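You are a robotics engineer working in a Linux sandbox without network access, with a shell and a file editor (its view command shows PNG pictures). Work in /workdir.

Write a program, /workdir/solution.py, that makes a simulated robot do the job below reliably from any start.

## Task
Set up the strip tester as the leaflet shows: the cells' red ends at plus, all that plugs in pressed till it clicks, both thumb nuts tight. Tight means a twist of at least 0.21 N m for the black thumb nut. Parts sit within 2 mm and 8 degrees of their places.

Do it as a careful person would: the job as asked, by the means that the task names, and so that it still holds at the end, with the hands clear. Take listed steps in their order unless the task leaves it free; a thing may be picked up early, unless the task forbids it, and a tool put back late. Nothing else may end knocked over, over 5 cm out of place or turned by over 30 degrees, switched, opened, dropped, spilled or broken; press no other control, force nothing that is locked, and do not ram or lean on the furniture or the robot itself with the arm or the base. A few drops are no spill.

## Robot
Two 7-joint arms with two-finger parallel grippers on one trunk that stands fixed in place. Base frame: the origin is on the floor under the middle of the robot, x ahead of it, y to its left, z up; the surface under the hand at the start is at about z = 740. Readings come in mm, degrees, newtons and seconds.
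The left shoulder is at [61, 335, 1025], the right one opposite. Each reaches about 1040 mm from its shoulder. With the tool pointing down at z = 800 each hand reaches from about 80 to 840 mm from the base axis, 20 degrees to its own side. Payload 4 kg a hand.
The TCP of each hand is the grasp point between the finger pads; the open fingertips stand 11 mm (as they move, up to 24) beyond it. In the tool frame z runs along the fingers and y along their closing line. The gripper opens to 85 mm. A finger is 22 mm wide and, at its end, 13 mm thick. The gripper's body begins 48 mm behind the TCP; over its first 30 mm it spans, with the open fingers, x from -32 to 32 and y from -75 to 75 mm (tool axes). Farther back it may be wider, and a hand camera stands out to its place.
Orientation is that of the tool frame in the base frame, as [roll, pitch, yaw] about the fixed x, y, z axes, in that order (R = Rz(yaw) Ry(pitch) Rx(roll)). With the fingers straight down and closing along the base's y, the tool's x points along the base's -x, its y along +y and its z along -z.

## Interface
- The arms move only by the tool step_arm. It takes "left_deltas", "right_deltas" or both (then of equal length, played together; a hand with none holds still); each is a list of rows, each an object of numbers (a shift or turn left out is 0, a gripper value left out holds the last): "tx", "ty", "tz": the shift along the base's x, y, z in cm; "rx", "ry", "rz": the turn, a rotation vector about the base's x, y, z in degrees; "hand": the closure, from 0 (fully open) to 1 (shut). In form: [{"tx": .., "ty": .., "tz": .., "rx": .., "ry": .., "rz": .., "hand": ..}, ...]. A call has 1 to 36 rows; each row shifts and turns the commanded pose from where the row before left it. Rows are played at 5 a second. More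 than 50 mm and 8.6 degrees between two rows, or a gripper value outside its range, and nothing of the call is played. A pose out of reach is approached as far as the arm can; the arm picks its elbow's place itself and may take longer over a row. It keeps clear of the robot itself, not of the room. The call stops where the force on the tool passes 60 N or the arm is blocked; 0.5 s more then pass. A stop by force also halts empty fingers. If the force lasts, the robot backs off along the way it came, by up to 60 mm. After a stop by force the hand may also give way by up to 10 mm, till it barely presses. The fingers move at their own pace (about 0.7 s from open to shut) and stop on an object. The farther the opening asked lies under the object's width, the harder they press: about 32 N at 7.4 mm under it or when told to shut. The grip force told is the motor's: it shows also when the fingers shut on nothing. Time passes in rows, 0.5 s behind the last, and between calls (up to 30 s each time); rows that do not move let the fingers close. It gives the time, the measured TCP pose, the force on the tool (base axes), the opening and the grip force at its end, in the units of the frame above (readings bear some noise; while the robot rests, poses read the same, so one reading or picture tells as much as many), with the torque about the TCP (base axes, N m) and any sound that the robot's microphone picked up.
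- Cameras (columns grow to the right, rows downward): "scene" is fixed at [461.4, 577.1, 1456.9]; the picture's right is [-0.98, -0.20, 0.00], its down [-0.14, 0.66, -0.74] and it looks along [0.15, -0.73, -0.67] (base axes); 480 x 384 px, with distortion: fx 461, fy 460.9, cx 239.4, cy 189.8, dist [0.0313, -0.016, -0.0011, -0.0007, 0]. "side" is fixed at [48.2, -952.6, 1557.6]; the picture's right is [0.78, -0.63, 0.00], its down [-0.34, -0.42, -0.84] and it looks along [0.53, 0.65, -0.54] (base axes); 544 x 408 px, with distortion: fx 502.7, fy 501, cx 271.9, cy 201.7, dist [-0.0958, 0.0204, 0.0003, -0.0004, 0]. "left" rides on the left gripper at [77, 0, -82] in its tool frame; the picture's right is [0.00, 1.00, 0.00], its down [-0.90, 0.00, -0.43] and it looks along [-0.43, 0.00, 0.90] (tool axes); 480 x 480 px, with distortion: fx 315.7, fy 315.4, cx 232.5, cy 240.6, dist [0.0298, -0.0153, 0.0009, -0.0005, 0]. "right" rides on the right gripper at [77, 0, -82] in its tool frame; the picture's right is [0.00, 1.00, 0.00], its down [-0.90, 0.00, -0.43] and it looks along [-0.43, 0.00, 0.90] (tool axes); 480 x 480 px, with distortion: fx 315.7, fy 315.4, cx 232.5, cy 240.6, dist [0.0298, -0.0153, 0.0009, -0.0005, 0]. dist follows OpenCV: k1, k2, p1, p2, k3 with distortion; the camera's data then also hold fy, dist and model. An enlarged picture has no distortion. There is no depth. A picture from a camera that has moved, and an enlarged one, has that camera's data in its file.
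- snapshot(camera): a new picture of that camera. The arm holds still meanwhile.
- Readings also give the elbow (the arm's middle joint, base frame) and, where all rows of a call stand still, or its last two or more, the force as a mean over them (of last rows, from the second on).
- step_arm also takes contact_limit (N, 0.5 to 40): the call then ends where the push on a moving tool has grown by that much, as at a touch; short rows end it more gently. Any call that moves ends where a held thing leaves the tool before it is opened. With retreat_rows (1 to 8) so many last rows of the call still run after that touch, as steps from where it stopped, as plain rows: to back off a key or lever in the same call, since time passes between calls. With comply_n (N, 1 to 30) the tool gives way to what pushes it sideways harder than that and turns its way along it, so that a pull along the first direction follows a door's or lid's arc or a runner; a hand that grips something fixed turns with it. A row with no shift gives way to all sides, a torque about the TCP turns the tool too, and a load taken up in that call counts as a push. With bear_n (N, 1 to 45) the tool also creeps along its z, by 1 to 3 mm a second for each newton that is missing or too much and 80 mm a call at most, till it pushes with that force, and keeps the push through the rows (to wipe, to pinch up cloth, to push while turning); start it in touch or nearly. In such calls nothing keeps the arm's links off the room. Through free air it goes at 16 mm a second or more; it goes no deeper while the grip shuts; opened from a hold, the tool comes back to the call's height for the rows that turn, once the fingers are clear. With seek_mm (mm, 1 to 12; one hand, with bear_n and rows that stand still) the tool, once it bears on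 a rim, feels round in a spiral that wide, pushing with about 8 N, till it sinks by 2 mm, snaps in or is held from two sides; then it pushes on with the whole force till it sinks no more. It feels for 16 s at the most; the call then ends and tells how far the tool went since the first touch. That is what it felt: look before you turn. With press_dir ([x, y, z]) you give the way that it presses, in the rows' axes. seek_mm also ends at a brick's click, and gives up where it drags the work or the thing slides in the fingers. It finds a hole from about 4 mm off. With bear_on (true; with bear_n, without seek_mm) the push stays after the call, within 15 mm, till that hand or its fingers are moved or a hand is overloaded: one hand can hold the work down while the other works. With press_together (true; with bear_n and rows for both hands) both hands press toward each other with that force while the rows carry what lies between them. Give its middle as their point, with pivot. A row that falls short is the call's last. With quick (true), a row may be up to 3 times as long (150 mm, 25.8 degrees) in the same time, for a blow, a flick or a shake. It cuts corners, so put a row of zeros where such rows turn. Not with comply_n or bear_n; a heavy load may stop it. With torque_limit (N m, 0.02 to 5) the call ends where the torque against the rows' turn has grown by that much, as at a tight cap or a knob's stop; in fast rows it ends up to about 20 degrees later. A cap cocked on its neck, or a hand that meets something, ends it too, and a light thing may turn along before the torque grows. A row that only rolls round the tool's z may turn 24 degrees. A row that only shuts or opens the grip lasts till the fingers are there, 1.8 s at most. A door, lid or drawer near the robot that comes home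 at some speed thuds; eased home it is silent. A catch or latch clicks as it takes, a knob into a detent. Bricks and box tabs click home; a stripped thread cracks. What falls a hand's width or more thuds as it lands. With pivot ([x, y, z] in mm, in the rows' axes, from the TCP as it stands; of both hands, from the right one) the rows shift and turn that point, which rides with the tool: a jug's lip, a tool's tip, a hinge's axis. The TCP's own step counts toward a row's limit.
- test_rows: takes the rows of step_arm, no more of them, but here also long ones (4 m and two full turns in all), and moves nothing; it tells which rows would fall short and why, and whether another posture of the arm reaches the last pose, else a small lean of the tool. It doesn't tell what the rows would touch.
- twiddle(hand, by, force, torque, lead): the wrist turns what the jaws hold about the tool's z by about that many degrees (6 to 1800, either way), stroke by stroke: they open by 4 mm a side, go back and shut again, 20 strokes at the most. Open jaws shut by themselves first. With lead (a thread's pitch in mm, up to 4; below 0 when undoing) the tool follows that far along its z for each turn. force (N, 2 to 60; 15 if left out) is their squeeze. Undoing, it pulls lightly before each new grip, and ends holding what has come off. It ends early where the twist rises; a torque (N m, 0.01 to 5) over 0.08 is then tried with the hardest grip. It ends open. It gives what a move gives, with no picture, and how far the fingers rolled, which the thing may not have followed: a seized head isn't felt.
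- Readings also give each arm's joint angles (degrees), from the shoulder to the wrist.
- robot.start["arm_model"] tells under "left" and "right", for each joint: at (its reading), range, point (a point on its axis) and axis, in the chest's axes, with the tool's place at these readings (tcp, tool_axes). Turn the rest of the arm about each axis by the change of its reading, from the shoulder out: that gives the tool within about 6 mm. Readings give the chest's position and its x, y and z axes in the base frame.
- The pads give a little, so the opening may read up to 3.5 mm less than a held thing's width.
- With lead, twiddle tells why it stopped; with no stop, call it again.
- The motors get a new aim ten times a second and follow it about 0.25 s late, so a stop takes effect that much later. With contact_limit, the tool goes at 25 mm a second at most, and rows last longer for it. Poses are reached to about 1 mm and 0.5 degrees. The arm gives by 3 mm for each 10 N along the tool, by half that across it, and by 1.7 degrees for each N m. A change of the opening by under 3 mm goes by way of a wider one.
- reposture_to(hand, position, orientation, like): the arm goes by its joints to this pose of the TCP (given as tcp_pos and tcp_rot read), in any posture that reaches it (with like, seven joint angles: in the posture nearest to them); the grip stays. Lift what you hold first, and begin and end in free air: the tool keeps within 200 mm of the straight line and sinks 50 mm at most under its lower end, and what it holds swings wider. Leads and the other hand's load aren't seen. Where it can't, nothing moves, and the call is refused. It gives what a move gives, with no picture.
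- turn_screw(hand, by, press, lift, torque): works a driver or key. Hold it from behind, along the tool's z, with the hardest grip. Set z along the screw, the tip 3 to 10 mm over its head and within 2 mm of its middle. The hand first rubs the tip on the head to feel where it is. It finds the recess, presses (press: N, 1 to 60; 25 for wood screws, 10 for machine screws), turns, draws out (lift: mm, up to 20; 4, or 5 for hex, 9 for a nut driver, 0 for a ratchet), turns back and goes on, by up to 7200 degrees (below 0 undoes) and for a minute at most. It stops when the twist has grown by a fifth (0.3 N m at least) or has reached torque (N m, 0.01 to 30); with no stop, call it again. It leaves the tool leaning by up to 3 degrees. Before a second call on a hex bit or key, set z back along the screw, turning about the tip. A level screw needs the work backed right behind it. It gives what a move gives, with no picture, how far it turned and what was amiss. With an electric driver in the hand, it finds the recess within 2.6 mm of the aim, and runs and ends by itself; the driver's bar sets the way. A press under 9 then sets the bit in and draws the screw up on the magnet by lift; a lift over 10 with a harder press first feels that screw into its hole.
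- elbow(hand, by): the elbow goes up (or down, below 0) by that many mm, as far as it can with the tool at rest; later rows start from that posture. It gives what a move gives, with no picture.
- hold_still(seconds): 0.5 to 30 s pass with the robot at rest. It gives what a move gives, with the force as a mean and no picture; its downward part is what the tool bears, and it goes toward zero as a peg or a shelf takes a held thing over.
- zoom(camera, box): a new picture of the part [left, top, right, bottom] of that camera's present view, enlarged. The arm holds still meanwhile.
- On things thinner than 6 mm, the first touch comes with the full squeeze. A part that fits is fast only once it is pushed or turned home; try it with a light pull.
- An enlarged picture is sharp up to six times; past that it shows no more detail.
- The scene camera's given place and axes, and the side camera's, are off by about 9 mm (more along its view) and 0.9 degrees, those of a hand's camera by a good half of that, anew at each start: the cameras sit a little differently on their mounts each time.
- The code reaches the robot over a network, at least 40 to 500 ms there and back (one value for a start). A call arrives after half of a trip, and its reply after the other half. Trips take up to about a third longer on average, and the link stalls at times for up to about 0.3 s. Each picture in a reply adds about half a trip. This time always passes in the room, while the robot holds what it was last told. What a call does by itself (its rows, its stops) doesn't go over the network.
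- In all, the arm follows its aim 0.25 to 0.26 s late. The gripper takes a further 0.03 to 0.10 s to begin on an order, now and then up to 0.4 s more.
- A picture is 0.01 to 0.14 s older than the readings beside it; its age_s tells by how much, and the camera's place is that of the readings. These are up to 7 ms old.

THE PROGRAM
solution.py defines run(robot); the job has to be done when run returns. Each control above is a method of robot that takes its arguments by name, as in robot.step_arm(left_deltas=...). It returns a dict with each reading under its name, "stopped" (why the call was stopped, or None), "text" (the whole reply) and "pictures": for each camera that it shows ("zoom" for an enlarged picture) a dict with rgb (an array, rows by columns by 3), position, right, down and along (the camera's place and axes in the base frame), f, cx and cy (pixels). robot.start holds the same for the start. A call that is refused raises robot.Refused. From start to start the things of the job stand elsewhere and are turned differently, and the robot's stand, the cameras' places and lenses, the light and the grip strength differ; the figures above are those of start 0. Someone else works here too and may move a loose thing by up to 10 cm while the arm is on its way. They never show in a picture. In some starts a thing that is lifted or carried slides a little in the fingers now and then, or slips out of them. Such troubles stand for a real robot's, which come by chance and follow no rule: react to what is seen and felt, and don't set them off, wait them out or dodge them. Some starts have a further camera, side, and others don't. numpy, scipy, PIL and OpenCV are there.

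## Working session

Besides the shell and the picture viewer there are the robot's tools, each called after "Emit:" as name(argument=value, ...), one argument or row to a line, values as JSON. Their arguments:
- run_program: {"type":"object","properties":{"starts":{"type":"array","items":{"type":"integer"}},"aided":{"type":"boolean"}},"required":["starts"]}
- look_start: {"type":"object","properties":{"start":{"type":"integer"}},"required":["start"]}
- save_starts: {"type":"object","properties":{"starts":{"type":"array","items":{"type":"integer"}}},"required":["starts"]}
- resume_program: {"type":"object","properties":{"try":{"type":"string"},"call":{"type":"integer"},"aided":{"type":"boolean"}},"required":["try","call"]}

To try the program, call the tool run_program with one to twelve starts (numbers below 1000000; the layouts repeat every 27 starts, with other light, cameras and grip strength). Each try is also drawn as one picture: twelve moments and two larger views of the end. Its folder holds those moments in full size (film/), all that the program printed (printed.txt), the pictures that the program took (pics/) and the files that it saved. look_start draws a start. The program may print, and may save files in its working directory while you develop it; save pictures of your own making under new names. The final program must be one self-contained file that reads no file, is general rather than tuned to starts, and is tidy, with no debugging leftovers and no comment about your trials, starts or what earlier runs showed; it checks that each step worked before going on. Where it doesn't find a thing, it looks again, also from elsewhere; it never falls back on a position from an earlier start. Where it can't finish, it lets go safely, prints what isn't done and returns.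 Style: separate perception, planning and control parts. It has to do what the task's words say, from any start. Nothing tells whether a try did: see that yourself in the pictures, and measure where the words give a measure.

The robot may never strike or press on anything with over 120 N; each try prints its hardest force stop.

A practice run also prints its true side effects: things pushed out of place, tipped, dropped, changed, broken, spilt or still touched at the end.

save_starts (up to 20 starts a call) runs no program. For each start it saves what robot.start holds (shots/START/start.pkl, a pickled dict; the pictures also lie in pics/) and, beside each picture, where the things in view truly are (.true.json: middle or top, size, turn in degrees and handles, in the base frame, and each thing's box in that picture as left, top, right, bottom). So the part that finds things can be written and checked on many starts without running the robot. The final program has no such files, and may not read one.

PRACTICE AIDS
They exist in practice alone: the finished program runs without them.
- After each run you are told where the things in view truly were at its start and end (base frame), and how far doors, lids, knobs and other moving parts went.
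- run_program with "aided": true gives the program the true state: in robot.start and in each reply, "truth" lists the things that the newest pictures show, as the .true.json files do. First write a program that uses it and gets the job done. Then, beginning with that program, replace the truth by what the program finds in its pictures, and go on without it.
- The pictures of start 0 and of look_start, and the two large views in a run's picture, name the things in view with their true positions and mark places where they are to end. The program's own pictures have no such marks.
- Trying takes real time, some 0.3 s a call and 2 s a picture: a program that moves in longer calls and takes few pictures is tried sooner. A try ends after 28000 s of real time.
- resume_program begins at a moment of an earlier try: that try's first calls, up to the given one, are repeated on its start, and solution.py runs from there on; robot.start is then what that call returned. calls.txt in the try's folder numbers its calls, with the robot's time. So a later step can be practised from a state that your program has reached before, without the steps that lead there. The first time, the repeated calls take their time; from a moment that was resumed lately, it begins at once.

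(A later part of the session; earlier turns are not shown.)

```bash
cd /workdir && cat src/p10_job.py
```

```text
# ======================================================================================
# Control: the job
# ======================================================================================

TIGHT = 0.31
PATIENCE = 16


class Job:
    """Surveys the bench and fits the parts in the leaflet's order, checking each."""

    def __init__(self, robot):
        self.rig = Rig(robot)
        self.arms = self.rig.arms
        self.bench = None
        self.busy = None
        self.shaken = False

    # ---- Getting about

    def employ(self, arm):
        """Have only this arm out over the bench."""
        if self.busy not in (None, arm):
            self.travel(self.busy, self.busy.home)
            self.rig.untangle(self.busy)
        self.busy = arm

    def travel(self, arm, goal, opening=None, held=None, relief=None):
        """Move through free air to a goal, if need be by way of a fresh posture. Gives whether the hand got there."""
        relief = relief or Relief(self.bench)
        points, pads = bulk([arm.opening, opening or arm.opening], held)
        for target in (goal, arm.home, goal):
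            if self.rig.follow(arm, route(relief, arm, target, points, pads), opening):
                return False
            distance, angle = arm.pose.gap(arm.drawn_in(goal))
            if distance < 5 and angle < 3:
                return True
            if target is arm.home:
                self.rig.untangle(arm, True)
        arm.shunned.append(goal)
        return False

    # ---- Looking

    def survey(self):
        """Find the tester, calibrate the hand cameras on it, and map the parts and the clutter."""
        guess = rough_tester([View(picture) for picture in self.rig.robot.start["pictures"].values()])
        for attempt in range(3):
            if attempt or guess is None:
                for arm in self.arms:
                    self.rig.glide(arm, arm.home.shifted([-60 * attempt, 0, 0]))
                guess = rough_tester(self.rig.room_views())
            if guess is None:
                continue
            rows, closeups, scouts = self.sweep(guess)
            views = [view for row in rows for view in row]
            tester = calibrate(views + closeups, guess)
            if tester:
                break
        else:
            raise Trouble("the tester was not found")
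        white_balance(views, tester)
        self.bench = bench = Bench(tester)
        bench.add_loose(find_parts(views, tester.apply(SEARCH_MIDDLE), SEARCH_HALF, bench.missing, bench.fixed))
        bench.fixtures = find_parts(views, tester.apply([-170, 0, 0]), (110, 290), dict.fromkeys(HOLDERS, 1),
                                    bench.fixed + bench.loose)
        bench.map_clutter(np.vstack([stereo_points(a, b) for row in rows + scouts for a, b in zip(row, row[1:])]))

    def sweep(self, tester):
        """Take the survey's pictures: rows of views of the table, close views of the tester, and pairs of the leaflets."""
        def look(arm, station, *zoom):
            self.rig.glide(arm, station)
            return self.rig.picture(arm, *zoom)

        rows, closeups, scouts = [], [], []
        self.rig.glide(self.arms[1], self.arms[1].home)
        for arm in self.arms:
            near, far = survey_stations(arm, tester)
            rows.append([look(arm, station) for station in near])
            closeups.append(look(arm, tester_station(arm, tester), tester.apply([0, -20, 0]), 130))
            rows.append([look(arm, station) for station in far])
            scouts.append([look(arm, station) for station in scout_stations(arm, tester)])
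            self.rig.glide(arm, arm.home)
            self.rig.untangle(arm)
        return rows, closeups, scouts

    def look_round(self, target, radius=None):
        """Pictures of a point from several sides: whole views, or enlarged to a radius about it."""
        relief, views = Relief(self.bench), []
        arm = min(self.arms, key=lambda arm: vantage(relief, arm, target, -UP, 300)[1] + (arm is not self.busy))
        self.employ(arm)
        for sight in [(0.1, 0.35, -1), (0.45, 0, -1), (0.1, -0.35, -1), (-0.2, 0, -1)]:
            pose, cost = vantage(relief, arm, target, sight, 300)
            if np.isfinite(cost):
                self.travel(arm, pose, FULL_OPENING, relief=relief)
                views.append(self.rig.picture(arm, target, radius))
        return views

    def examine(self, part, reach=12):
        """Look closely for a loose part within reach of where it's thought to be. Gives whether it was found and entered."""
        bench, views = self.bench, self.look_round(part.centre, part.kind.shape.radius + reach + 6)
        found = likeliest(part.kind, views, part.centre, reach, bench.ground(), bench.solid, [part.pose])
        if found and found[0].score > SURE:
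            found[0].examined = True
            bench.add_loose(found[:1])
            return True
        return False

    def verify(self, part):
        """Whether close pictures from several sides show a part sitting at its place on the tester."""
        views = self.look_round(part.centre, part.kind.shape.radius + 12)
        seen = refit(part, views, self.blockers(part), [1.5, 1.5, 1.5, 2, 2, 2], (2, 1.2, 0.8))
        return seen.score > 0.85 * SURE and seen.sits_at(part.pose, 3.5 if part.kind.clicks else 2.7, 5)

    def search(self, kind, near):
        """Look for the missing parts of a kind: at the open places near a point, round that point, then all over the table."""
        bench = self.bench
        for other, place in next(filter(None, open_places(bench))):
            part = Part(kind, place)
            if other is kind and bench.missing[kind] and np.linalg.norm((place.p - near)[:2]) < 35 and self.verify(part):
                part.slack = kind.clicks or kind is NUT
                bench.fitted.append(part)
        spots = [bench.tester.pose.apply([x, y, 0]) for x in (-160, 60) for y in (-330, -110, 110, 330)]
        for spot in [near] + sorted(spots, key=lambda spot: np.linalg.norm(spot - near)):
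            if bench.missing[kind]:
                self.scan(np.r_[spot[:2], TABLE + 20])

    def scan(self, spot):
        """Look round a spot: check the loose parts that should be there, and enter the missing ones that are."""
        bench, views = self.bench, self.look_round(spot)
        for part in list(bench.loose):
            if np.linalg.norm((part.centre - spot)[:2]) < 110 and len(views_of(part, views)) > 2:
                seen = settle(part, views, self.blockers(part))
                if seen.score < 1.25 * FOUND:
                    bench.loose.remove(part)
                elif seen.score > SURE and not seen.sits_at(part.pose, 1.5, 3):
                    bench.loose[bench.loose.index(part)] = seen
        for sought in bench.missing:
            found = likeliest(sought, views, spot, 160, bench.ground(), bench.solid)
            for part in found[:2]:
                if bench.missing[sought] and part.score > 0.75 * found[0].score:
                    self.examine(part)

    def blockers(self, part):
        """The things that may hide a part."""
        return [thing.placed for thing in self.bench.solid if thing is not part]

    def sight(self, arm, part, spread, reaches):
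        """A part as a close picture from where the hand is shows it."""
        view = self.rig.picture(arm, part.centre, max(part.kind.shape.radius + 20, 40))
        return refit(part, [view], self.blockers(part), spread, reaches)

    # ---- Handling

    def approach(self, move, opening):
        """Bring the open fingers just over a part, by a close look at it. Gives the part as seen and the pick, or None."""
        arm, part, bench = move.arm, move.part, self.bench
        relief, points = Relief(bench), bulk([opening])[0]
        self.employ(arm)
        if not self.travel(arm, hover(relief, arm, move.pick, points), opening, relief=relief):
            return None
        seen = self.sight(arm, part, [3, 3, 0, 0, 0, 6], (3, 2, 1.2, 0.8))
        if seen.score < PLAIN and not part.examined:
            bench.loose.remove(part)
            if seen.score < 0.7 * FOUND or not self.examine(seen):
                self.search(part.kind, part.centre)
            return None
        if seen.score < SURE:
            seen = part
        distance, angle = seen.pose.gap(part.pose)
        pick = seen.pose @ part.pose.inverse() @ move.pick
        bench.loose[bench.loose.index(part)], seen.examined = seen, part.examined
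        rise = np.clip(relief.shortfall(pick, points, 7) + 8, 25, 70)
        if distance < 3 and angle < 4 and self.travel(arm, pick.shifted(rise * way_out(pick)), relief=relief):
            return seen, pick
        return None

    def take(self, move):
        """Pick up a part. Gives it with its pose in the tool's frame, or None."""
        arm, rig = move.arm, self.rig
        opening = roomy_opening(Relief(self.bench, move.part), move.pick, move.width)
        part, pick = self.approach(move, opening) or (None, None)
        if not part:
            return None
        self.bench.loose.remove(part)
        start = arm.aim
        if not rig.slide(arm, pick, 5, contact_limit=5) and arm.pose.gap(pick)[0] > 1.8:
            rig.slide(arm, pick, 2, contact_limit=5)
        if arm.pose.gap(pick)[0] < 3:
            rig.follow(arm, [0])
            held = Held(part.kind, arm.pose.inverse() @ part.pose, part.score, None if move.goal else arm.opening)
            held.examined = part.examined
            if arm.opening > 2.5 and abs(arm.opening - held.width) < 3:
                stuck = rig.slide(arm, arm.aim.raised(6), 3, contact_limit=12) or rig.slide(arm, arm.aim.raised(22), 9)
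                if rig.still_holds(arm, held) and not stuck or arm.pose.p[2] > pick.p[2] + 20:
                    return held
        rig.release(arm, opening, start.p - arm.aim.p)
        for either in self.arms:
            either.shunned += [pick, pick @ Pose(R=about_z(180))]
        self.search(part.kind, part.centre)
        return None

    def bring(self, arm, held, goal, fitting):
        """Carry a part to just over a goal and see how it sits in the fingers.

        Gives the part as held and the tool pose that puts it at the goal; that is None if it can't be done.
        """
        kind, relief, examined, held = held.kind, Relief(self.bench), held.examined, held.squared()
        snug = Relief(self.bench, sleeved=[goal]) if fitting and kind is SLEEVE else relief
        for _ in range(2):
            cost, tool = holding_stance(snug, arm, held, goal, fitting)
            if not self.rig.still_holds(arm, held) or cost > 2 * BLOCKED:
                return held, None
            cargo = held.pose.apply(kind.shape.points)
            above = tool.raised(max(kind.lead * fitting + 18, relief.shortfall(tool, cargo, 5) + 14))
            arrived = self.travel(arm, above, held=held, relief=relief)
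            if not (self.rig.still_holds(arm, held) and arrived):
                return held, None
            seen = seen_in_hand(held, self.rig.picture(arm, arm.pose.apply(held.centre), max(kind.shape.radius + 12, 30)))
            if seen.score < SURE:
                return held, tool if examined or not fitting else None
            distance, angle = seen.pose.gap(held.pose)
            tool, held = tool @ held.pose @ seen.pose.inverse(), seen
            if distance < 3 and angle < 4:
                break
        return held, tool

    def insert(self, arm, held, tool):
        """Lower the held part into its place. Gives whether it went home."""
        rig, kind = self.rig, held.kind

        def short():
            return arm.pose.p[2] - tool.p[2]

        def home():
            return "snap" in rig.sounds and short() < 7 if kind.clicks else short() < 2.5

        rig.heard("snap")
        entry = tool.raised(kind.lead + 4)
        rig.follow(arm, [*map(arm.drawn_in, in_rows([arm.aim, entry], 5, 2) + in_rows([entry, tool.raised(-3)], 2.5))], contact_limit=4)
        if rig.still_holds(arm, held) and not home() and (kind.clicks or short() > kind.lead - 3):
            rig.seek(arm, 10, 4)
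        if rig.still_holds(arm, held) and not home():
            rig.slide(arm, arm.aim.raised(-max(short(), 0) - 8), 1.5, contact_limit=16 if kind.clicks else 7)
        return home()

    def let_go(self, arm, held):
        """Open the fingers and draw them off the part. Gives the part where it was left."""
        part, tool = Part(held.kind, arm.pose @ held.pose), arm.pose
        opening = roomy_opening(Relief(self.bench, sleeved=[part.pose] * (held.kind is SLEEVE)), tool, held.width)
        self.bench.loose.append(part)
        height = np.clip(Relief(self.bench).shortfall(tool, bulk([opening])[0], 7) + 5, 15, 60)
        self.rig.release(arm, opening, height * way_out(tool))
        self.bench.loose.remove(part)
        return part

    def set_down(self, arm, held, rest=None):
        """Put the held part on the table: in a given pose if that can be done, else on any free spot as it is held."""
        tool = None
        if rest:
            held, tool = self.bring(arm, held, rest, False)
        for _ in range(3):
            if tool is None:
                tool = spare_stance(self.bench, arm, held)
                tool = tool if tool and self.travel(arm, tool.raised(30), held=held) else None
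                self.rig.still_holds(arm, held)
        if tool is None:
            raise Trouble(f"the {held.kind.name} could not be put down")
        self.rig.slide(arm, tool.raised(-12), 2.5, contact_limit=3)
        part = self.let_go(arm, Held(held.kind, held.pose, held.score, arm.opening))
        flat = laid_flat(part.kind, part.pose)
        if flat and rest:
            self.bench.add_loose([Part(part.kind, flat)])
        elif not self.examine(part, 35):
            self.search(part.kind, part.centre)

    def fit(self, arm, held, goal):
        """Fit the held part to its place and check it. Where it doesn't go home, put it down."""
        for _ in range(2):
            held, tool = self.bring(arm, held, goal, True)
            if tool is None:
                break
            if self.insert(arm, held, tool):
                self.let_go(arm, held)
                part = Part(held.kind, goal)
                part.slack = part.kind is NUT
                return self.inspect(arm, part, tool)
            self.rig.slide(arm, tool.raised(held.kind.lead + 18), 5)
        self.set_down(arm, held)

    def inspect(self, arm, part, tool):
        """See whether a part that was let go at a tool pose sits in its place. If so, enter it as fitted; else find it."""
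        bench = self.bench
        bench.fitted.append(part)
        self.travel(arm, hover(Relief(bench), arm, tool, bulk([arm.opening])[0]))
        seen = self.sight(arm, part, [1.5, 1.5, 0, 0, 0, 2], (2, 1.2, 0.8))
        if not (seen.score > SURE and seen.sits_at(part.pose, 2.2, 4) or self.verify(part)):
            bench.fitted.remove(part)
            self.search(part.kind, part.centre)

    def press(self, part):
        """Press a fitted part home with the shut fingertips."""
        arm, tool = pressing_stance(Relief(self.bench, part), self.arms, part)
        part.slack = False
        if arm:
            self.employ(arm)
            if self.travel(arm, tool.raised(15), 0.1):
                self.rig.slide(arm, tool.raised(-6), 2, contact_limit=11)
                self.rig.slide(arm, tool.raised(20), 10)

    def tighten(self, nut):
        """Run a thumb nut down its post stroke by stroke, and turn it tight."""
        rig, bench = self.rig, self.bench
        down = nut.pose.raised(-NUT_TRAVEL)
        arm, stroke = nut_stroke(Relief(bench, nut), self.arms, down, self.busy)
        if arm:
            self.employ(arm)
        if not (arm and self.travel(arm, stroke[0].raised(30), 38)):
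            raise Trouble("a thumb nut is out of reach")
        rig.slide(arm, stroke[0].raised(1), 5, contact_limit=5)
        arc, stride = STROKE_STEP * (len(stroke) - 1), 24 if angle_between(stroke[0].R[:, 2], -UP) < 5 else 16

        def at(angle):
            return stroke[0].swung(about_z(-angle), down.p)

        def swing(first, last):
            return [at(angle) for angle in np.linspace(first, last, int(abs(last - first) / stride) + 2)[1:]]

        def reached():
            return (stroke[0].heading - arm.pose.heading + 20) % 360 - 20

        def comes_tight():
            rig.follow(arm, [0])
            twists = [0.0]
            for angle in np.arange(reached(), arc, 3)[1:16]:
                rig.follow(arm, [at(angle)])
                twists.append((arm.torque + np.cross(arm.pose.p - down.p, arm.force) / 1000)[2])
                if twists[-1] > TIGHT + 0.07 or np.mean(twists[-2:]) > TIGHT:
                    return True
            return False

        for _ in range(int(1.6 * 360 * NUT_TRAVEL / THREAD_PITCH / arc) + 3):
            if rig.follow(arm, [24, *swing(0, arc)], quick=True, torque_limit=0.13) and comes_tight():
                rig.release(arm, 38, 30 * UP)
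                bench.fitted.remove(nut)
                return self.inspect(arm, Part(NUT, down), arm.pose.raised(-30))
            rig.follow(arm, [38, *[pose.raised(1) for pose in swing(reached(), 0)]], quick=True)
        raise Trouble("a thumb nut did not come tight")

    # ---- The whole

    def carry_out(self, move):
        """Make a move. Where the part is lost on the way, find it again."""
        arm, kind = move.arm, move.part.kind
        try:
            held = self.take(move)
            if held:
                (self.fit if move.fitting else self.set_down)(arm, held, move.goal)
        except Lost:
            self.shaken = True
            self.rig.slide(arm, arm.aim.raised(30), 10)
            self.search(kind, arm.pose.p + fingertip(0) * arm.pose.R[:, 2])
        if self.rig.heard("pop"):
            for part in self.bench.fitted:
                part.slack |= part.kind.clicks and np.linalg.norm(part.centre - (move.goal or move.pick).p) < 60

    def audit(self):
        """After a fall, check the fitted parts that nothing holds down yet."""
        fitted, self.shaken = self.bench.fitted, False
        if not any(part.kind is PLATE for part in fitted):
            for part in [part for part in fitted if part.kind in (STOP, STRIP)]:
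                if not self.verify(part):
                    fitted.remove(part)
                    self.search(part.kind, part.centre)

    def advance(self):
        """Do what comes next: make a fitted part fast, clear the tester of a stray part, or fit the leaflet's next part."""
        bench = self.bench
        for part in bench.fitted:
            if part.slack and not bench.strays:
                return self.tighten(part) if part.kind is NUT else self.press(part)
        parts = bench.strays[:1]
        if parts:
            kind, self.shaken = parts[0].kind, True
            goals = [place for step in open_places(bench) for other, place in step if other is kind]
        elif self.shaken:
            return self.audit()
        else:
            kind, goals = next_places(bench)
            parts = [part for part in bench.loose if part.kind is kind]
        if not parts:
            self.search(kind, bench.tester.centre)
            if bench.missing[kind] and not any(part.kind is kind for part in bench.loose):
                raise Trouble(f"a {kind.name} was not found")
            return None
        move = best_move(bench, self.arms, parts, goals, self.busy, not bench.strays)
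        if move is None:
            raise Trouble(f"no way to fit a {kind.name} was found")
        return self.carry_out(move)

    def undone(self):
        """What is still to do, in words."""
        if not self.bench:
            return ["everything"]
        return ([f"fit a {kind.name}" for step in open_places(self.bench) for kind, _ in step]
                + [f"make a {part.kind.name} fast" for part in self.bench.fitted if part.slack])

    def do(self):
        """Do the job, for as long as it gets on."""
        self.survey()
        most = tries = 0
        while self.undone():
            if len(self.bench.fitted) > most:
                most, tries = len(self.bench.fitted), 0
                for arm in self.arms:
                    arm.shunned.clear()
            tries += 1
            if tries > PATIENCE:
                raise Trouble("the tries led nowhere")
            self.advance()

    def finish(self):
        """Lay down what the hand may still hold, and take it clear of the bench."""
        arm = self.busy
        if arm:
            if arm.squeeze > 5 and arm.opening > 2.5:
                self.rig.slide(arm, arm.aim.raised(TABLE - arm.aim.p[2]), 5, contact_limit=3)
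                self.rig.release(arm, arm.opening + 12, 40 * UP)
            self.travel(arm, arm.home)


def run(robot):
    job = Job(robot)
    try:
        job.do()
    except (Trouble, robot.Refused) as trouble:
        print(f"Stopped: {trouble}. Not done: {', '.join(job.undone())}.")
    job.finish()
```

```bash
cd /workdir && cat src/p8_plan.py src/p7_bench.py src/x_debug.py
```

```text
# ======================================================================================
# Planning: grasps, routes and viewpoints
# ======================================================================================

BLOCKED = 60.0
REGRASP = 5.0
STEEPEST_LEAN = 63.0
STROKE_STEP = 8


class Relief:
    """The heights of everything on the bench, for telling how much room the hand has."""

    RADII = np.array([0, 1, 2, 3, 5, 7, 10, 14, 20, 30])

    def __init__(self, bench, without=None, sleeved=()):
        """without is a thing to leave out; so are the posts inside the sleeved poses."""
        self.bench = bench
        things = [thing for thing in bench.fixed + bench.loose if thing is not without]
        heights = np.maximum(bench.heights(things), bench.clutter)
        for pose in sleeved:
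            cv2.circle(heights, tuple(map(int, bench.cells(pose.p)[::-1])), 7, DECK, -1)
        fragile = grown(bench.heights([thing for thing in bench.fitted if thing.kind.clicks and thing is not without]), 1)
        self.layers = [np.maximum(heights, fragile) + 0.3]
        for inner, outer in zip(self.RADII[:-2], self.RADII[1:-1]):
            self.layers.append(grown(self.layers[-1], outer, inner) + np.float32(0.7 * (outer - inner)))

    def crowding(self, tools, points, pads):
        """The cost of each tool pose for how near it brings the hand to the table and to things."""
        costs = [np.zeros(0)]
        for first in range(0, len(tools.p), 400):
            world = tools[first:first + 400].apply(points[None])
            height, cells = world[..., 2], self.bench.cells(world)
            pose, point = np.nonzero(height < self.layers[-1][cells])
            near = cells[0][pose, point], cells[1][pose, point]
            room = self.RADII[sum(height[pose, point] >= layer[near] for layer in self.layers)]
            each = np.interp(room - pads[point], [-9, -4, 0, 1, 2, 3, 5, 7, 10, 14], [45, 22, 9, 6, 3, 1.6, 0.7, 0.35, 0.15, 0])
            each[room == 0] = BLOCKED
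            cost = 0.004 * np.bincount(pose, each, len(world))
            worst = np.zeros(len(world))
            np.maximum.at(worst, pose, each)
            over_table = (height - 0.4 * pads).min(1) - TABLE
            costs.append(cost + worst + np.interp(over_table, [0.5, 0.9, 1.5, 2.5, 4], [9 * BLOCKED, 4, 1.2, 0.4, 0]))
        return np.concatenate(costs)

    def shortfall(self, tools, points, margin=20):
        """How far tool poses must rise for the points that ride with them to pass everything by a margin."""
        world = tools.apply(points[None] if tools.p.ndim > 1 else points)
        layer = self.layers[np.searchsorted(self.RADII, margin)]
        return (np.maximum(layer[self.bench.cells(world)], TABLE + 0.7 * margin) - world[..., 2]).max(-1)


class Grasps:
    """Ways to hold a part: tool poses in the part's frame, with the widths held and costs for a poor hold."""

    def __init__(self, poses, widths, costs):
        self.poses, self.widths, self.costs = poses, np.asarray(widths, float), np.asarray(costs, float)

    def __getitem__(self, index):
        return Grasps(self.poses[index], self.widths[index], self.costs[index])


def pinch_grasps(kind, pinch):
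    """The grasps on one pair of faces, without those that the part's symmetry repeats."""
    middle, half = (pinch.low + pinch.high) / 2, (pinch.high - pinch.low) / 2
    closing, along = np.eye(3)[pinch.axis], np.eye(3)[1 - pinch.axis]
    width, length, height = 2 * half @ closing, half @ along, half[2]
    face = np.array([middle + u * along + v * UP for u in np.linspace(-length, length, int(1.5 * length) + 1)
                     for v in np.linspace(-height, height, int(1.5 * height) + 1)])
    turned, poses = [], []
    for angle, sign in itertools.product(np.radians(np.arange(0, 360, 10)), (1, -1)):
        inward = np.sin(angle) * along - np.cos(angle) * UP
        R = np.c_[np.cross(sign * closing, inward), sign * closing, inward]
        if any(np.abs(alike - R).max((1, 2)).min() < 1e-3 for alike in turned):
            continue
        turned.append(kind.turns.R @ R)
        depth = height * abs(np.cos(angle)) + min(length, PAD_HALF_WIDTH + 2) * abs(np.sin(angle))
        for slide in pinch.slides:
            past = (slide - np.clip(slide, -length, length)) * np.sin(angle)
            poses += [Pose(middle + slide * along + (tip - past - fingertip(width)) * inward, R)
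                      for tip in np.linspace(-0.5 * depth, depth + 6, 11)]
    poses = Pose.stack(poses)
    on_pad = poses.inverse().apply(face[None])
    short = fingertip(width) - on_pad[..., 2]
    touch = np.clip(np.minimum(np.minimum(short, 34 - short), PAD_HALF_WIDTH - np.abs(on_pad[..., 0])) / 3, 0, 1) + 1e-9
    centre = touch @ face / touch.sum(1, keepdims=True)
    hold = np.minimum(touch.sum(1) / (0.75 * touch.sum(1).max()), 1)
    lopsided = np.abs((centre - kind.shape.centre) @ along) / (5 + 0.45 * length)
    points, pads = hand_points(round(width + 2))
    near = np.flatnonzero(points[:, 2] > -95)[::3]
    usable = hold > 0.18
    room = kind.shape.distance(poses[usable].apply(points[None, near])) - 0.5 * pads[near]
    usable[usable] = room.min(1) > 0
    return Grasps(poses, np.full(len(hold), width), 4 * (1 - hold) ** 3 + lopsided ** 2)[usable]


@functools.lru_cache(maxsize=None)
def grasps_of(kind):
    sets = [pinch_grasps(kind, pinch) for pinch in kind.pinches]
    poses = Pose(np.vstack([grasps.poses.p for grasps in sets]), np.vstack([grasps.poses.R for grasps in sets]))
    return Grasps(poses, np.concatenate([grasps.widths for grasps in sets]), np.concatenate([grasps.costs for grasps in sets]))


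def with_crowding(base, tools, widths, relief, keeps):
    """Costs of tool poses that hold these widths, with their crowding added.

    The hand is checked ever more finely, and each time only so many poses are kept in each column.
    """
    costs = base.copy()
    for stride, kept in zip((23, 5, 1), keeps):
        for width in np.unique(widths):
            chosen = np.isfinite(costs) & (widths == width)
            points, pads = hand_points(round(width + 6), round(width))
            costs[chosen] = base[chosen] + relief.crowding(tools[chosen], points[::stride], pads[::stride])
        costs[(costs > base + 2 * BLOCKED) | (costs.argsort(0).argsort(0) >= kept)] = np.inf
    return costs


def stances(arm, kind, pose, grasps, relief, fitting=False, rough=False):
    """For each grasp, the cost and tool pose of the arm's best way to hold a part that has this pose.

    fitting is true where the pose is the part's place on the tester. rough checks fewer points of the hand.
    """
    tools = (pose @ kind.turns)[:, None] @ grasps.poses[None]
    costs = np.full(tools.p.shape[:2], np.inf)
    index = np.nonzero(tools.R[..., 2, 2] < -np.cos(np.radians(STEEPEST_LEAN)))
    if len(index[0]):
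        rise, centre = kind.lead + 4 if fitting else 10, pose.apply(kind.shape.centre)
        pivot = np.r_[centre[:2], pose.apply(kind.shape.corners)[:, 2].min()] if fitting else centre
        raised, tipped = arm.eased(tools[index].raised(rise), pivot + rise * UP)
        tool = raised.raised(-rise)
        cost = (arm.strain(raised) + np.where(tipped < (9 if fitting else 12), (tipped / (2 if fitting else 3)) ** 2, np.inf)
                + (angle_between(tool.R[..., 2], -UP) / 45) ** 2 + np.abs(arm.posture(tool)[2] - arm.joints[6]) / 700)
        tools.p[index], tools.R[index], costs[index] = tool.p, tool.R, cost
        costs = with_crowding(costs, tools, grasps.widths, relief, (8, 2) if rough else (12, 3, 1))
    best = costs.argmin(0), np.arange(costs.shape[1])
    return costs[best], tools[best]


class Move:
    """One carry: the arm, the part, the tool pose and width to take it with, and where it goes.

    Without a goal the part is only fetched to some free spot, however it comes to sit in the fingers.
    """

    def __init__(self, cost, arm, part, pick, width, goal=None, fitting=False):
        self.cost, self.arm, self.part, self.pick, self.width = cost, arm, part, pick, width
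        self.goal, self.fitting = goal, fitting


def cheapest(moves):
    return min((move for move in moves if move and np.isfinite(move.cost)), key=lambda move: move.cost, default=None)


def direct_move(bench, arms, parts, goals, busy, fitting=True):
    """The cheapest move that takes one of the parts straight to one of the goals, or None. busy is the arm at work."""
    kind, moves = parts[0].kind, []
    relief = Relief(bench, parts[0] if len(parts) == 1 else None, goals * (fitting and kind is SLEEVE))
    grasps = grasps_of(kind)
    puts = {arm: np.array([stances(arm, kind, goal, grasps, relief, fitting)[0] for goal in goals]) + grasps.costs
            for arm in arms}
    for part in parts:
        relief = Relief(bench, part)
        for arm, put in puts.items():
            useful = np.flatnonzero(put.min(0) < min(put.min() + 20, 3 * BLOCKED))
            if len(useful):
                costs, picks = stances(arm, kind, part.pose, grasps[useful], relief)
                costs = costs + put[:, useful] + 0.6 * (arm is not busy)
                goal, best = np.unravel_index(costs.argmin(), costs.shape)
                moves.append(Move(costs[goal, best], arm, part, picks[best], grasps.widths[useful[best]], goals[goal], fitting))
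    return cheapest(moves)


def loose_holds(part, R):
    """The holds that a tool, turned so, can take on a part, whether or not they are on two faces.

    Gives rows of the TCP's place from the part's middle in the tool's axes, the width, and a cost for a poor hold.
    """
    shape, local = part.kind.shape, Pose(part.centre, R).inverse() @ part.pose
    corners = local.apply(shape.corners)
    xs, zs = np.arange(corners[:, 0].min() - 17, corners[:, 0].max() + 18), np.arange(corners[:, 2].min(), corners[:, 2].max() + 5)[:42]
    x, z = np.meshgrid(xs, zs, indexing="ij")
    windows = np.arange(11, len(xs) - 11, 4)[:, None] + np.arange(-11, 12)
    sides = [np.max([solid.top(Pose([0, 0, 500], turn([90 * sign, 0, 0])) @ local, x, -sign * z) for solid in shape.solids[:3]], 0)[windows] - 500
             for sign in (1, -1)]
    (high, *higher), (low, *lower) = ([np.maximum.accumulate(side[:, k:23 - k].max(1), 1)[:, 4 - k:len(zs) - k] for k in (0, 2, 4)] for side in sides)
    width = high + low
    slope, taper = width - higher[0] - lower[0], np.minimum(width - higher[1] - lower[1], 8)
    i, j = np.nonzero((width > 4) & (width < 70) & (slope < 2.2) & (np.arange(width.shape[1]) % 2 == 0))
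    touch = [(side[i] > outer[i, j, None, None] - 1) & (zs <= zs[4 + j, None, None]) for side, outer in zip(sides, (high, low))]
    one, other = (np.c_[(mask.sum(2) * xs[windows[i]]).sum(1), 0 * i, mask.sum(1) @ zs] / mask.sum((1, 2))[:, None] for mask in touch)
    lever = (one + other) / 2 @ np.cross(R[2], [0, 1, 0]) / (10 + 0.4 * shape.radius)
    cost = slope[i, j] ** 2 + taper[i, j] / 4 + 2 * lever ** 2 + 5 * ((one - other) ** 2).sum(1) / width[i, j] ** 2
    return np.c_[xs[windows[i, 11]], (high - low)[i, j] / 2, zs[4 + j] - fingertip(width[i, j]), width[i, j], cost]


def fetching_move(bench, arms, part, busy):
    """The cheapest way to get hold of a part anyhow, so as to fetch it out of a tight place; or None."""
    longest = part.pose.R[:, np.ptp(part.kind.body, axis=0).argmax()]
    turns = about_z(np.degrees(np.arctan2(longest[1], longest[0]))) @ attitudes(15, (15, 30, 45, 58))
    holds = [loose_holds(part, R) for R in turns]
    R, holds = np.repeat(turns, list(map(len, holds)), 0), np.vstack(holds)
    tools, widths = Pose(part.centre, R) @ Pose(holds[:, :3]), 2 * np.ceil(holds[:, 3] / 2)
    relief, moves = Relief(bench, part), []
    for arm in arms:
        costs = holds[:, 4] + arm.strain(tools.raised(10)) + (angle_between(R[:, :, 2], -UP) / 45) ** 2 + 0.6 * (arm is not busy)
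        costs = with_crowding(costs, tools, widths, relief, (3000, 300, 1))
        moves.append(Move(costs.min() + 3 * REGRASP, arm, part, tools[costs.argmin()], widths[costs.argmin()]))
    return cheapest(moves)


def rest_poses(bench, part, rests):
    """Poses in which a part could be put down: the given ones, turned all round, on the roomiest spots among the things."""
    kind, things = part.kind, [thing for thing in bench.fixed + bench.loose if thing is not part]
    free = np.maximum(bench.heights(things), bench.clutter) == 0
    within = np.zeros(bench.SIZE, np.uint8)
    cv2.fillConvexPoly(within, cv2.convexHull(np.stack(bench.cells(bench.extent)[::-1], 1)), 1)
    room = np.minimum(cv2.distanceTransform(free.astype(np.uint8), cv2.DIST_L2, 3),
                      cv2.distanceTransform(within, cv2.DIST_L2, 3) * 2 + 15 * within)
    spots = 5 * np.argwhere(room[::5, ::5] > 12) + bench.corner
    poses, alike = [], []
    for rest, heading in itertools.product(rests, range(0, 360, 30)):
        pose = Pose(R=about_z(heading)) @ rest
        if len(spots) and not any(np.abs(R - pose.R).max((1, 2)).min() < 1e-3 for R in alike):
            alike.append(pose.R @ kind.turns.R)
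            space = room[bench.cells(spots[:, None] + pose.apply(kind.body)[:, :2])].min(1)
            merit = np.minimum(space, 40) - 0.04 * np.linalg.norm(spots - bench.tester.pose.apply([-170, 0, 0])[:2], axis=1)
            merit[space < 6] = -np.inf
            for _ in range(3):
                if np.isfinite(merit.max()):
                    poses.append(pose.shifted([*spots[merit.argmax()], 0]))
                    merit[np.linalg.norm(spots - spots[merit.argmax()], axis=1) < 110] = -np.inf
    return poses


def spare_stance(bench, arm, held):
    """The best tool pose for putting down what the hand holds, in the attitude that it has; or None."""
    relief, part = Relief(bench), Part(held.kind, arm.pose @ held.pose)
    tips = arm.pose.apply(hand_points(round(arm.opening))[0])[:, 2].min()
    rest = held.kind.resting(turn_vector(part.pose.R), max(part.corners[:, 2].min() - tips + 3, 0))
    tools = [pose @ held.pose.inverse() for pose in rest_poses(bench, part, [rest])]
    tools += [tool.swung(about_z(angle), tool.apply(held.centre)) for tool in tools for angle in (90, 180, 270)
              if angle == 180 or held.kind.shape.radius < 30]
    if not tools:
        return None
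    tools = Pose.stack(tools)
    costs = arm.strain(tools.raised(20)) + relief.crowding(tools, *bulk([arm.opening, arm.opening + 12]))
    costs += np.linalg.norm(tools.p - arm.pose.p, axis=1) / 200 + np.linalg.norm(tools.R - arm.pose.R, axis=(1, 2)) / 2
    return tools[costs.argmin()] if costs.min() < BLOCKED else None


def staged_move(bench, arms, part, goals, busy):
    """The first move of the cheapest way to a goal on which the part is put down and taken anew, or None."""
    kind, relief = part.kind, Relief(bench, part, goals * (part.kind is SLEEVE))
    tumbled = (part.pose @ kind.turns).tilt.min() > 45
    rests = rest_poses(bench, part, [kind.upright] + kind.tumbles * int(tumbled))
    if not rests:
        return None
    grasps = grasps_of(kind)[::2]

    def holds(pose, **options):
        return np.concatenate([stances(arm, kind, pose, grasps, relief, **options)[0] + grasps.costs / 2 for arm in arms])

    between = np.array([holds(rest, rough=True) for rest in rests])
    onward = (between + np.min([holds(goal, fitting=True) for goal in goals], axis=0)).min(1) + REGRASP
    onward = np.minimum(onward, (between + (between + onward[:, None]).min(0)).min(1) + REGRASP)
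    costs, moves = (between + holds(part.pose)).min(1) + onward, []
    for index in np.argsort(costs)[:2]:
        move = np.isfinite(costs[index]) and direct_move(bench, arms, [part], [rests[index]], busy, False)
        if move:
            move.cost += onward[index]
            moves.append(move)
    return cheapest(moves)


def cramped(bench, arms, part):
    """Whether there is no good way to take a part by two of its faces where it lies."""
    grasps, relief = grasps_of(part.kind), Relief(bench, part)
    return min((stances(arm, part.kind, part.pose, grasps, relief)[0] + grasps.costs).min() for arm in arms) > 6


def best_move(bench, arms, parts, goals, busy, direct=True):
    """The next move toward getting one of the parts to one of the goals, or None. Unless direct, it ends on the table."""
    move = direct_move(bench, arms, parts, goals, busy) if direct else None
    if not move or move.cost > 10:
        move = cheapest([move, *[staged_move(bench, arms, part, goals, busy) for part in parts[:2]]])
    if not move or move.cost > 3 * REGRASP:
        move = cheapest([move, *[fetching_move(bench, arms, part, busy) for part in parts[:2] if cramped(bench, arms, part)]])
    return move
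SEARCH_MIDDLE, SEARCH_HALF = (-30, 0, 0), (320, 480)


def stereo_points(a, b, nearest=110.0, focal=260.0, size=520):
    """Points in space that two views, taken side by side, both show."""
    base = b.pose.p - a.pose.p
    down = unit(np.cross(a.pose.R[:, 2] + b.pose.R[:, 2], base))
    axes = np.c_[unit(base), down, np.cross(unit(base), down)]
    span = 16 * int(focal * np.linalg.norm(base) / nearest / 16 + 1)
    u, v = np.meshgrid(np.arange(size + span, dtype=np.float32), np.arange(size, dtype=np.float32))
    rays = np.dstack([(u - size / 2 - span) / focal, (v - size / 2) / focal, np.ones_like(u)]) @ axes.T
    images, masks, greys = [], [], []
    for view in (a, b):
        pixels = view.project(view.pose.p + rays)
        images.append(view.sample(view.rgb, pixels))
        masks.append(cv2.erode(view.sample(view.clear, pixels, cv2.INTER_NEAREST), np.ones((7, 7))))
        greys.append(cv2.GaussianBlur(images[-1].mean(2, dtype=np.float32), (0, 0), 0.8))
    matcher = cv2.StereoSGBM_create(0, span, 3, 216, 864, 1, 31, 12, 60, 2, cv2.STEREO_SGBM_MODE_HH4)
    shift = matcher.compute(*images).astype(np.float32) / 16
    one, other = greys[0], cv2.remap(greys[1], u - shift, v, cv2.INTER_LINEAR)

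    def covariance(p, q):
        return cv2.blur(p * q, (9, 7)) - cv2.blur(p, (9, 7)) * cv2.blur(q, (9, 7))

    alike = covariance(one, other) / np.sqrt((covariance(one, one) + 4) * (covariance(other, other) + 4))
    shared = masks[0] & cv2.remap(masks[1], u - shift, v, cv2.INTER_NEAREST)
    sure = (shift > 5) & (shared > 0) & (alike > 0.85) & (np.abs(cv2.Sobel(one, -1, 1, 0)) > 24)
    return a.pose.p + rays[sure] * focal * np.linalg.norm(base) / shift[sure, None]


class Bench:
    """What is known to be on the table: the tester, fixtures, loose and fitted parts, and other clutter."""

    LOW, SIZE = np.array([-340, -620]), (760, 1240)

    def __init__(self, tester):
        self.tester = Part(TESTER, tester)
        self.fixtures, self.loose, self.fitted = [], [], []
        self.corner = np.round(tester.p[:2]).astype(int) + self.LOW
        self.clutter = np.zeros(self.SIZE, np.float32)
        self.extent = self.tester.corners[:, :2]

    @property
    def fixed(self):
        return [self.tester, *self.fixtures, *self.fitted]

    @property
    def solid(self):
        """The things whose shapes are known well."""
        return [self.tester, *self.fitted, *self.loose]

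    @property
    def missing(self):
        """How many parts of each kind are neither fitted nor known to lie about."""
        wanted = collections.Counter(kind for step in LEAFLET for kind, _ in step)
        return wanted - collections.Counter(part.kind for part in self.fitted + self.loose)

    @property
    def strays(self):
        """The loose parts that lie on the tester."""
        return [part for part in self.loose if (np.abs(self.tester.pose.local(part.pose.apply(part.kind.core)) - [0, 0, 60])
                                                < [72, 136, 60]).all(1).any()]

    def cells(self, points):
        index = np.rint(points[..., :2] - self.corner).astype(np.int32)
        return np.clip(index[..., 0], 0, self.SIZE[0] - 1), np.clip(index[..., 1], 0, self.SIZE[1] - 1)

    def heights(self, things):
        """Map of the things' tops, one cell to a square millimetre."""
        heights = np.zeros(self.SIZE, np.float32)
        for thing in things:
            points = thing.tops
            np.maximum.at(heights, self.cells(points), points[:, 2])
        return heights

    def ground(self):
        """A function that gives the height of what a falling part would land on under some points."""
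        heights = np.maximum(self.heights(self.fixed + self.loose), np.where(self.clutter > TABLE + 50, self.clutter, TABLE))
        return lambda points: heights[self.cells(points)]

    def map_clutter(self, points):
        """Enter as obstacles the points that stand on the table in clusters and belong to no known thing."""
        points = points[(points[:, 2] > TABLE + 10) & (np.abs(points[:, :2] - self.corner - np.array(self.SIZE) / 2)
                                                       < np.array(self.SIZE) / 2).all(1)]
        points = points[cKDTree(points).query(points, 14)[0][:, -1] < 6]
        known = grown(self.heights(self.fixed + self.loose), 12)
        points = points[known[self.cells(points)] == 0]
        np.maximum.at(self.clutter, self.cells(points), points[:, 2])
        self.clutter = grown(self.clutter, 3)
        _, label, statistics, _ = cv2.connectedComponentsWithStats((self.clutter > 0).astype(np.uint8))
        self.clutter[statistics[label, cv2.CC_STAT_AREA] < 190] = 0
        self.clutter = cv2.erode(self.clutter, np.ones((5, 5)))
        # What stands tall behind the tester is taken to go on rising where the cameras lose sight of it.
        back = self.clutter[self.cells(self.tester.corners)[0].max():]
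        rise = 2.0 * np.arange(len(back))[:, None]
        ramp = np.maximum.accumulate(np.where(back > TABLE + 50, back - rise, -np.inf)) + rise
        ramp = cv2.morphologyEx(np.maximum(ramp, 0).astype(np.float32), cv2.MORPH_CLOSE, np.ones((1, 41)))
        np.maximum(back, np.minimum(ramp - 15, TABLE + 320), out=back)
        unseen = np.abs(np.arange(self.SIZE[1]) + self.LOW[1]) > SEARCH_HALF[1]
        self.clutter[:, unseen] = np.maximum(self.clutter[:, unseen], TABLE + 130)

    def add_loose(self, parts):
        """Enter parts that were found, and take them out of the clutter."""
        self.loose += parts
        self.clutter[(grown(self.heights(parts), 12) > 0) & (self.clutter < TABLE + 50)] = 0
        self.extent = np.vstack([self.extent, *[part.centre[:2] for part in parts]])


def grown(heights, radius, start=0):
    """A height map with everything on it widened by a radius; start is the radius that it has been widened by."""
    for step in range(start, radius):
        heights = cv2.dilate(heights, cv2.getStructuringElement(cv2.MORPH_RECT if step % 5 in (0, 3) else cv2.MORPH_CROSS, (3, 3)))
    return heights
import pickle,time,traceback,sys
np.set_printoptions(suppress=True,precision=1,linewidth=250,floatmode='fixed')
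class D:
    f=None;cap=2100;over=False;t=0.;hunts=[];plans=[];views=[];fits=[];depth=0;job=None;truth=None
def P(*a):
    if D.f: print(f'{D.t:6.1f}'+' '*D.depth,*a,file=D.f,flush=True)
def ps(p): y,l=yaw_and_lean(p.R);return f'{p.p} y{y:.0f} l{l.round().astype(int)}'
def dv(a,b,R=np.eye(3)): return f'{(a.p-b.p)@R}{turn_vector(a.R@b.R.T)@R}'
def desc(x):
    if isinstance(x,Arm):return x.name[0].upper()
    if isinstance(x,Part):return f'<{x.kind.name} {x.centre} t{x.pose.tilt:.0f} h{x.pose.heading:.0f} s{x.score:.2f}>'
    if isinstance(x,Kind):return x.name
    if isinstance(x,Move):return f'<move {x.cost:.1f} {desc(x.arm)} {desc(x.part)} pick {ps(x.pick)} w{x.width:.0f} to {x.goal and x.goal.p} {"fit" if x.fitting else "STAGE"}>'
    if isinstance(x,Pose):return f'{x.p}'
    if isinstance(x,(tuple,)):return ' '.join(map(desc,x))
    if isinstance(x,(list,set,dict)):return f'[{len(x)}]'
    return str(x)
def trace(cls,name):
    f=getattr(cls,name)
    def g(self,*a,**k):
        P(name.upper(),*map(desc,a));D.depth+=1
        try: r=f(self,*a,**k)
        finally: D.depth-=1
        if r is not None or name=='take':P(name,'->',desc(r))
        return r
    setattr(cls,name,g)
for _n in('survey','search','take','insert','set_down','fit','press','tighten','scan','examine','verify','audit'): trace(Job,_n)
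_call=Rig.call
def call(self,control,**k):
    r=_call(self,control,**k);D.t=r['t'];D.r=r
    if D.t>D.cap and not D.over: D.over=True;raise Trouble('practice time cap')
    if control!='step_arm':P(control.upper(),[a.joints for a in self.arms if a.name==k.get('hand')],r['stopped'])
    return r
Rig.call=call
_follow=Rig.follow
def follow(self,arm,poses,opening=None,**k):
    n=len(self.sounds);last=([arm.aim]+[p for p in poses if isinstance(p,Pose)])[-1];r=_follow(self,arm,poses,opening,**k)
    st=(r or '').replace("the force on the tool changed by as much as was asked; the commanded pose now lies on the row's line, as far along as the tool got",'TOUCH')[:110]
    P('.',sys._getframe(1).f_code.co_name,desc(arm),len(poses),ps(arm.pose),'e',arm.pose.p-last.p,f'{arm.pose.gap(last)[1]:.1f}','F',arm.force,'T',(100*arm.torque).round().astype(int),f'w{arm.opening:.1f}/{arm.squeeze:.0f} sw{arm.swivel:.0f}',*[','.join(f'{j:.0f}' for j in arm.joints)]*(sys._getframe(1).f_code.co_name in('travel','glide')),*[f'{a}={b}' for a,b in k.items() if a!='press_dir'],'STOP:'*bool(r)+st,*['HEARD:'+s for s in self.sounds[n:]])
    return r
Rig.follow=follow
_picture=Rig.picture
def picture(self,arm,*a):
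    v=_picture(self,arm,*a);v.n=len(D.views)
    D.views.append(dict(jpg=cv2.imencode('.jpg',v.rgb,[cv2.IMWRITE_JPEG_QUALITY,96,cv2.IMWRITE_JPEG_SAMPLING_FACTOR,cv2.IMWRITE_JPEG_SAMPLING_FACTOR_444])[1],told=(v.told.p,v.told.R),f=v.focal[0],c=v.centre,arm=arm.name,reading=(arm.pose.p,arm.pose.R),w=arm.opening,t=D.t,by=sys._getframe(1).f_code.co_name));return v
Rig.picture=picture
_refit=refit
def refit(part,views,blockers,spread,reaches,axes=np.eye(3)):
    r=_refit(part,views,blockers,spread,reaches,axes);by=sys._getframe(1).f_code.co_name
    if by!='settle':
        P('~',by,part.kind.name,f'v{views[0].n}',f's{r.score:.2f} c{colour_fit(r,views):.2f}',f'{(r.centre-part.centre)@axes}{turn_vector(r.pose.R@part.pose.R.T)@axes}')
        D.fits.append(dict(v=[v.n for v in views],kind=part.kind.name,a=(part.pose.p,part.pose.R),b=(r.pose.p,r.pose.R),s=r.score,by=by,step=sys._getframe(2).f_code.co_name))
    return r
_sih=seen_in_hand
def seen_in_hand(held,view):
    r=_sih(held,view);a,b=view.tool@held.pose,view.tool@r.pose;kind=held.kind
    P('~ inhand',kind.name,f'v{view.n} s{r.score:.2f}',f'{r.centre-held.centre}{turn_vector(r.pose.R@held.pose.R.T)}')
    D.fits.append(dict(v=[view.n],kind=kind.name,a=(a.p,a.R),b=(b.p,b.R),s=r.score,by='inhand',step='bring'));return r
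def snap(b): return dict(T=(b.tester.pose.p,b.tester.pose.R),clutter=cv2.imencode('.png',b.clutter.astype('u2'))[1],extent=b.extent,**{k:[(p.kind.name,p.pose.p,p.pose.R) for p in getattr(b,k)] for k in('fixtures','loose','fitted')})
_lik=likeliest
def likeliest(kind,views,centre,reach,ground,known,guesses=()):
    t=time.process_time();r=_lik(kind,views,centre,reach,ground,known,guesses);P(f'hunt#{len(D.hunts)} v{views[0].n if views else -1}+{len(views)} r{reach} {time.process_time()-t:.0f}s',*map(desc,r[:3]))
    D.hunts.append(dict(kind=kind.name,v=[v.n for v in views],centre=centre,reach=reach,bench=snap(D.job.bench),guesses=[(g.p,g.R) for g in guesses],found=[(p.pose.p,p.pose.R,p.score) for p in r]));return r
_best=best_move
def best_move(*a):
    t=time.process_time();r=_best(*a);P(f'plan#{len(D.plans)} {time.process_time()-t:.1f}s');D.plans.append(dict(bench=snap(a[0]),kind=a[2][0].kind.name,goals=[(g.p,g.R) for g in a[3]]));return r
_find=find_parts
def find_parts(views,*a):
    t=time.process_time();r=_find(views,*a);P(f'find v{views[0].n}+{len(views)} {time.process_time()-t:.1f}s',*map(desc,r));return r
_init=Job.__init__
def init(self,robot): _init(self,robot);D.job=self
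Job.__init__=init
_run=run
def run(robot):
    D.f=open('log.txt','w')
    try: _run(robot)
    except Exception: P(traceback.format_exc());print(traceback.format_exc()[-700:])
    j=D.job;b=j.bench;print('fitted',b and len(b.fitted),'t',D.t,'drops',getattr(D,'drops',0))
    pickle.dump(dict(views=D.views,fits=D.fits,hunts=D.hunts,plans=D.plans,arms={a.name:((a.camera.p,a.camera.R),a.camera_offset,a.white) for a in j.arms},bench=b and snap(b)),open('log.pkl','wb'))
```

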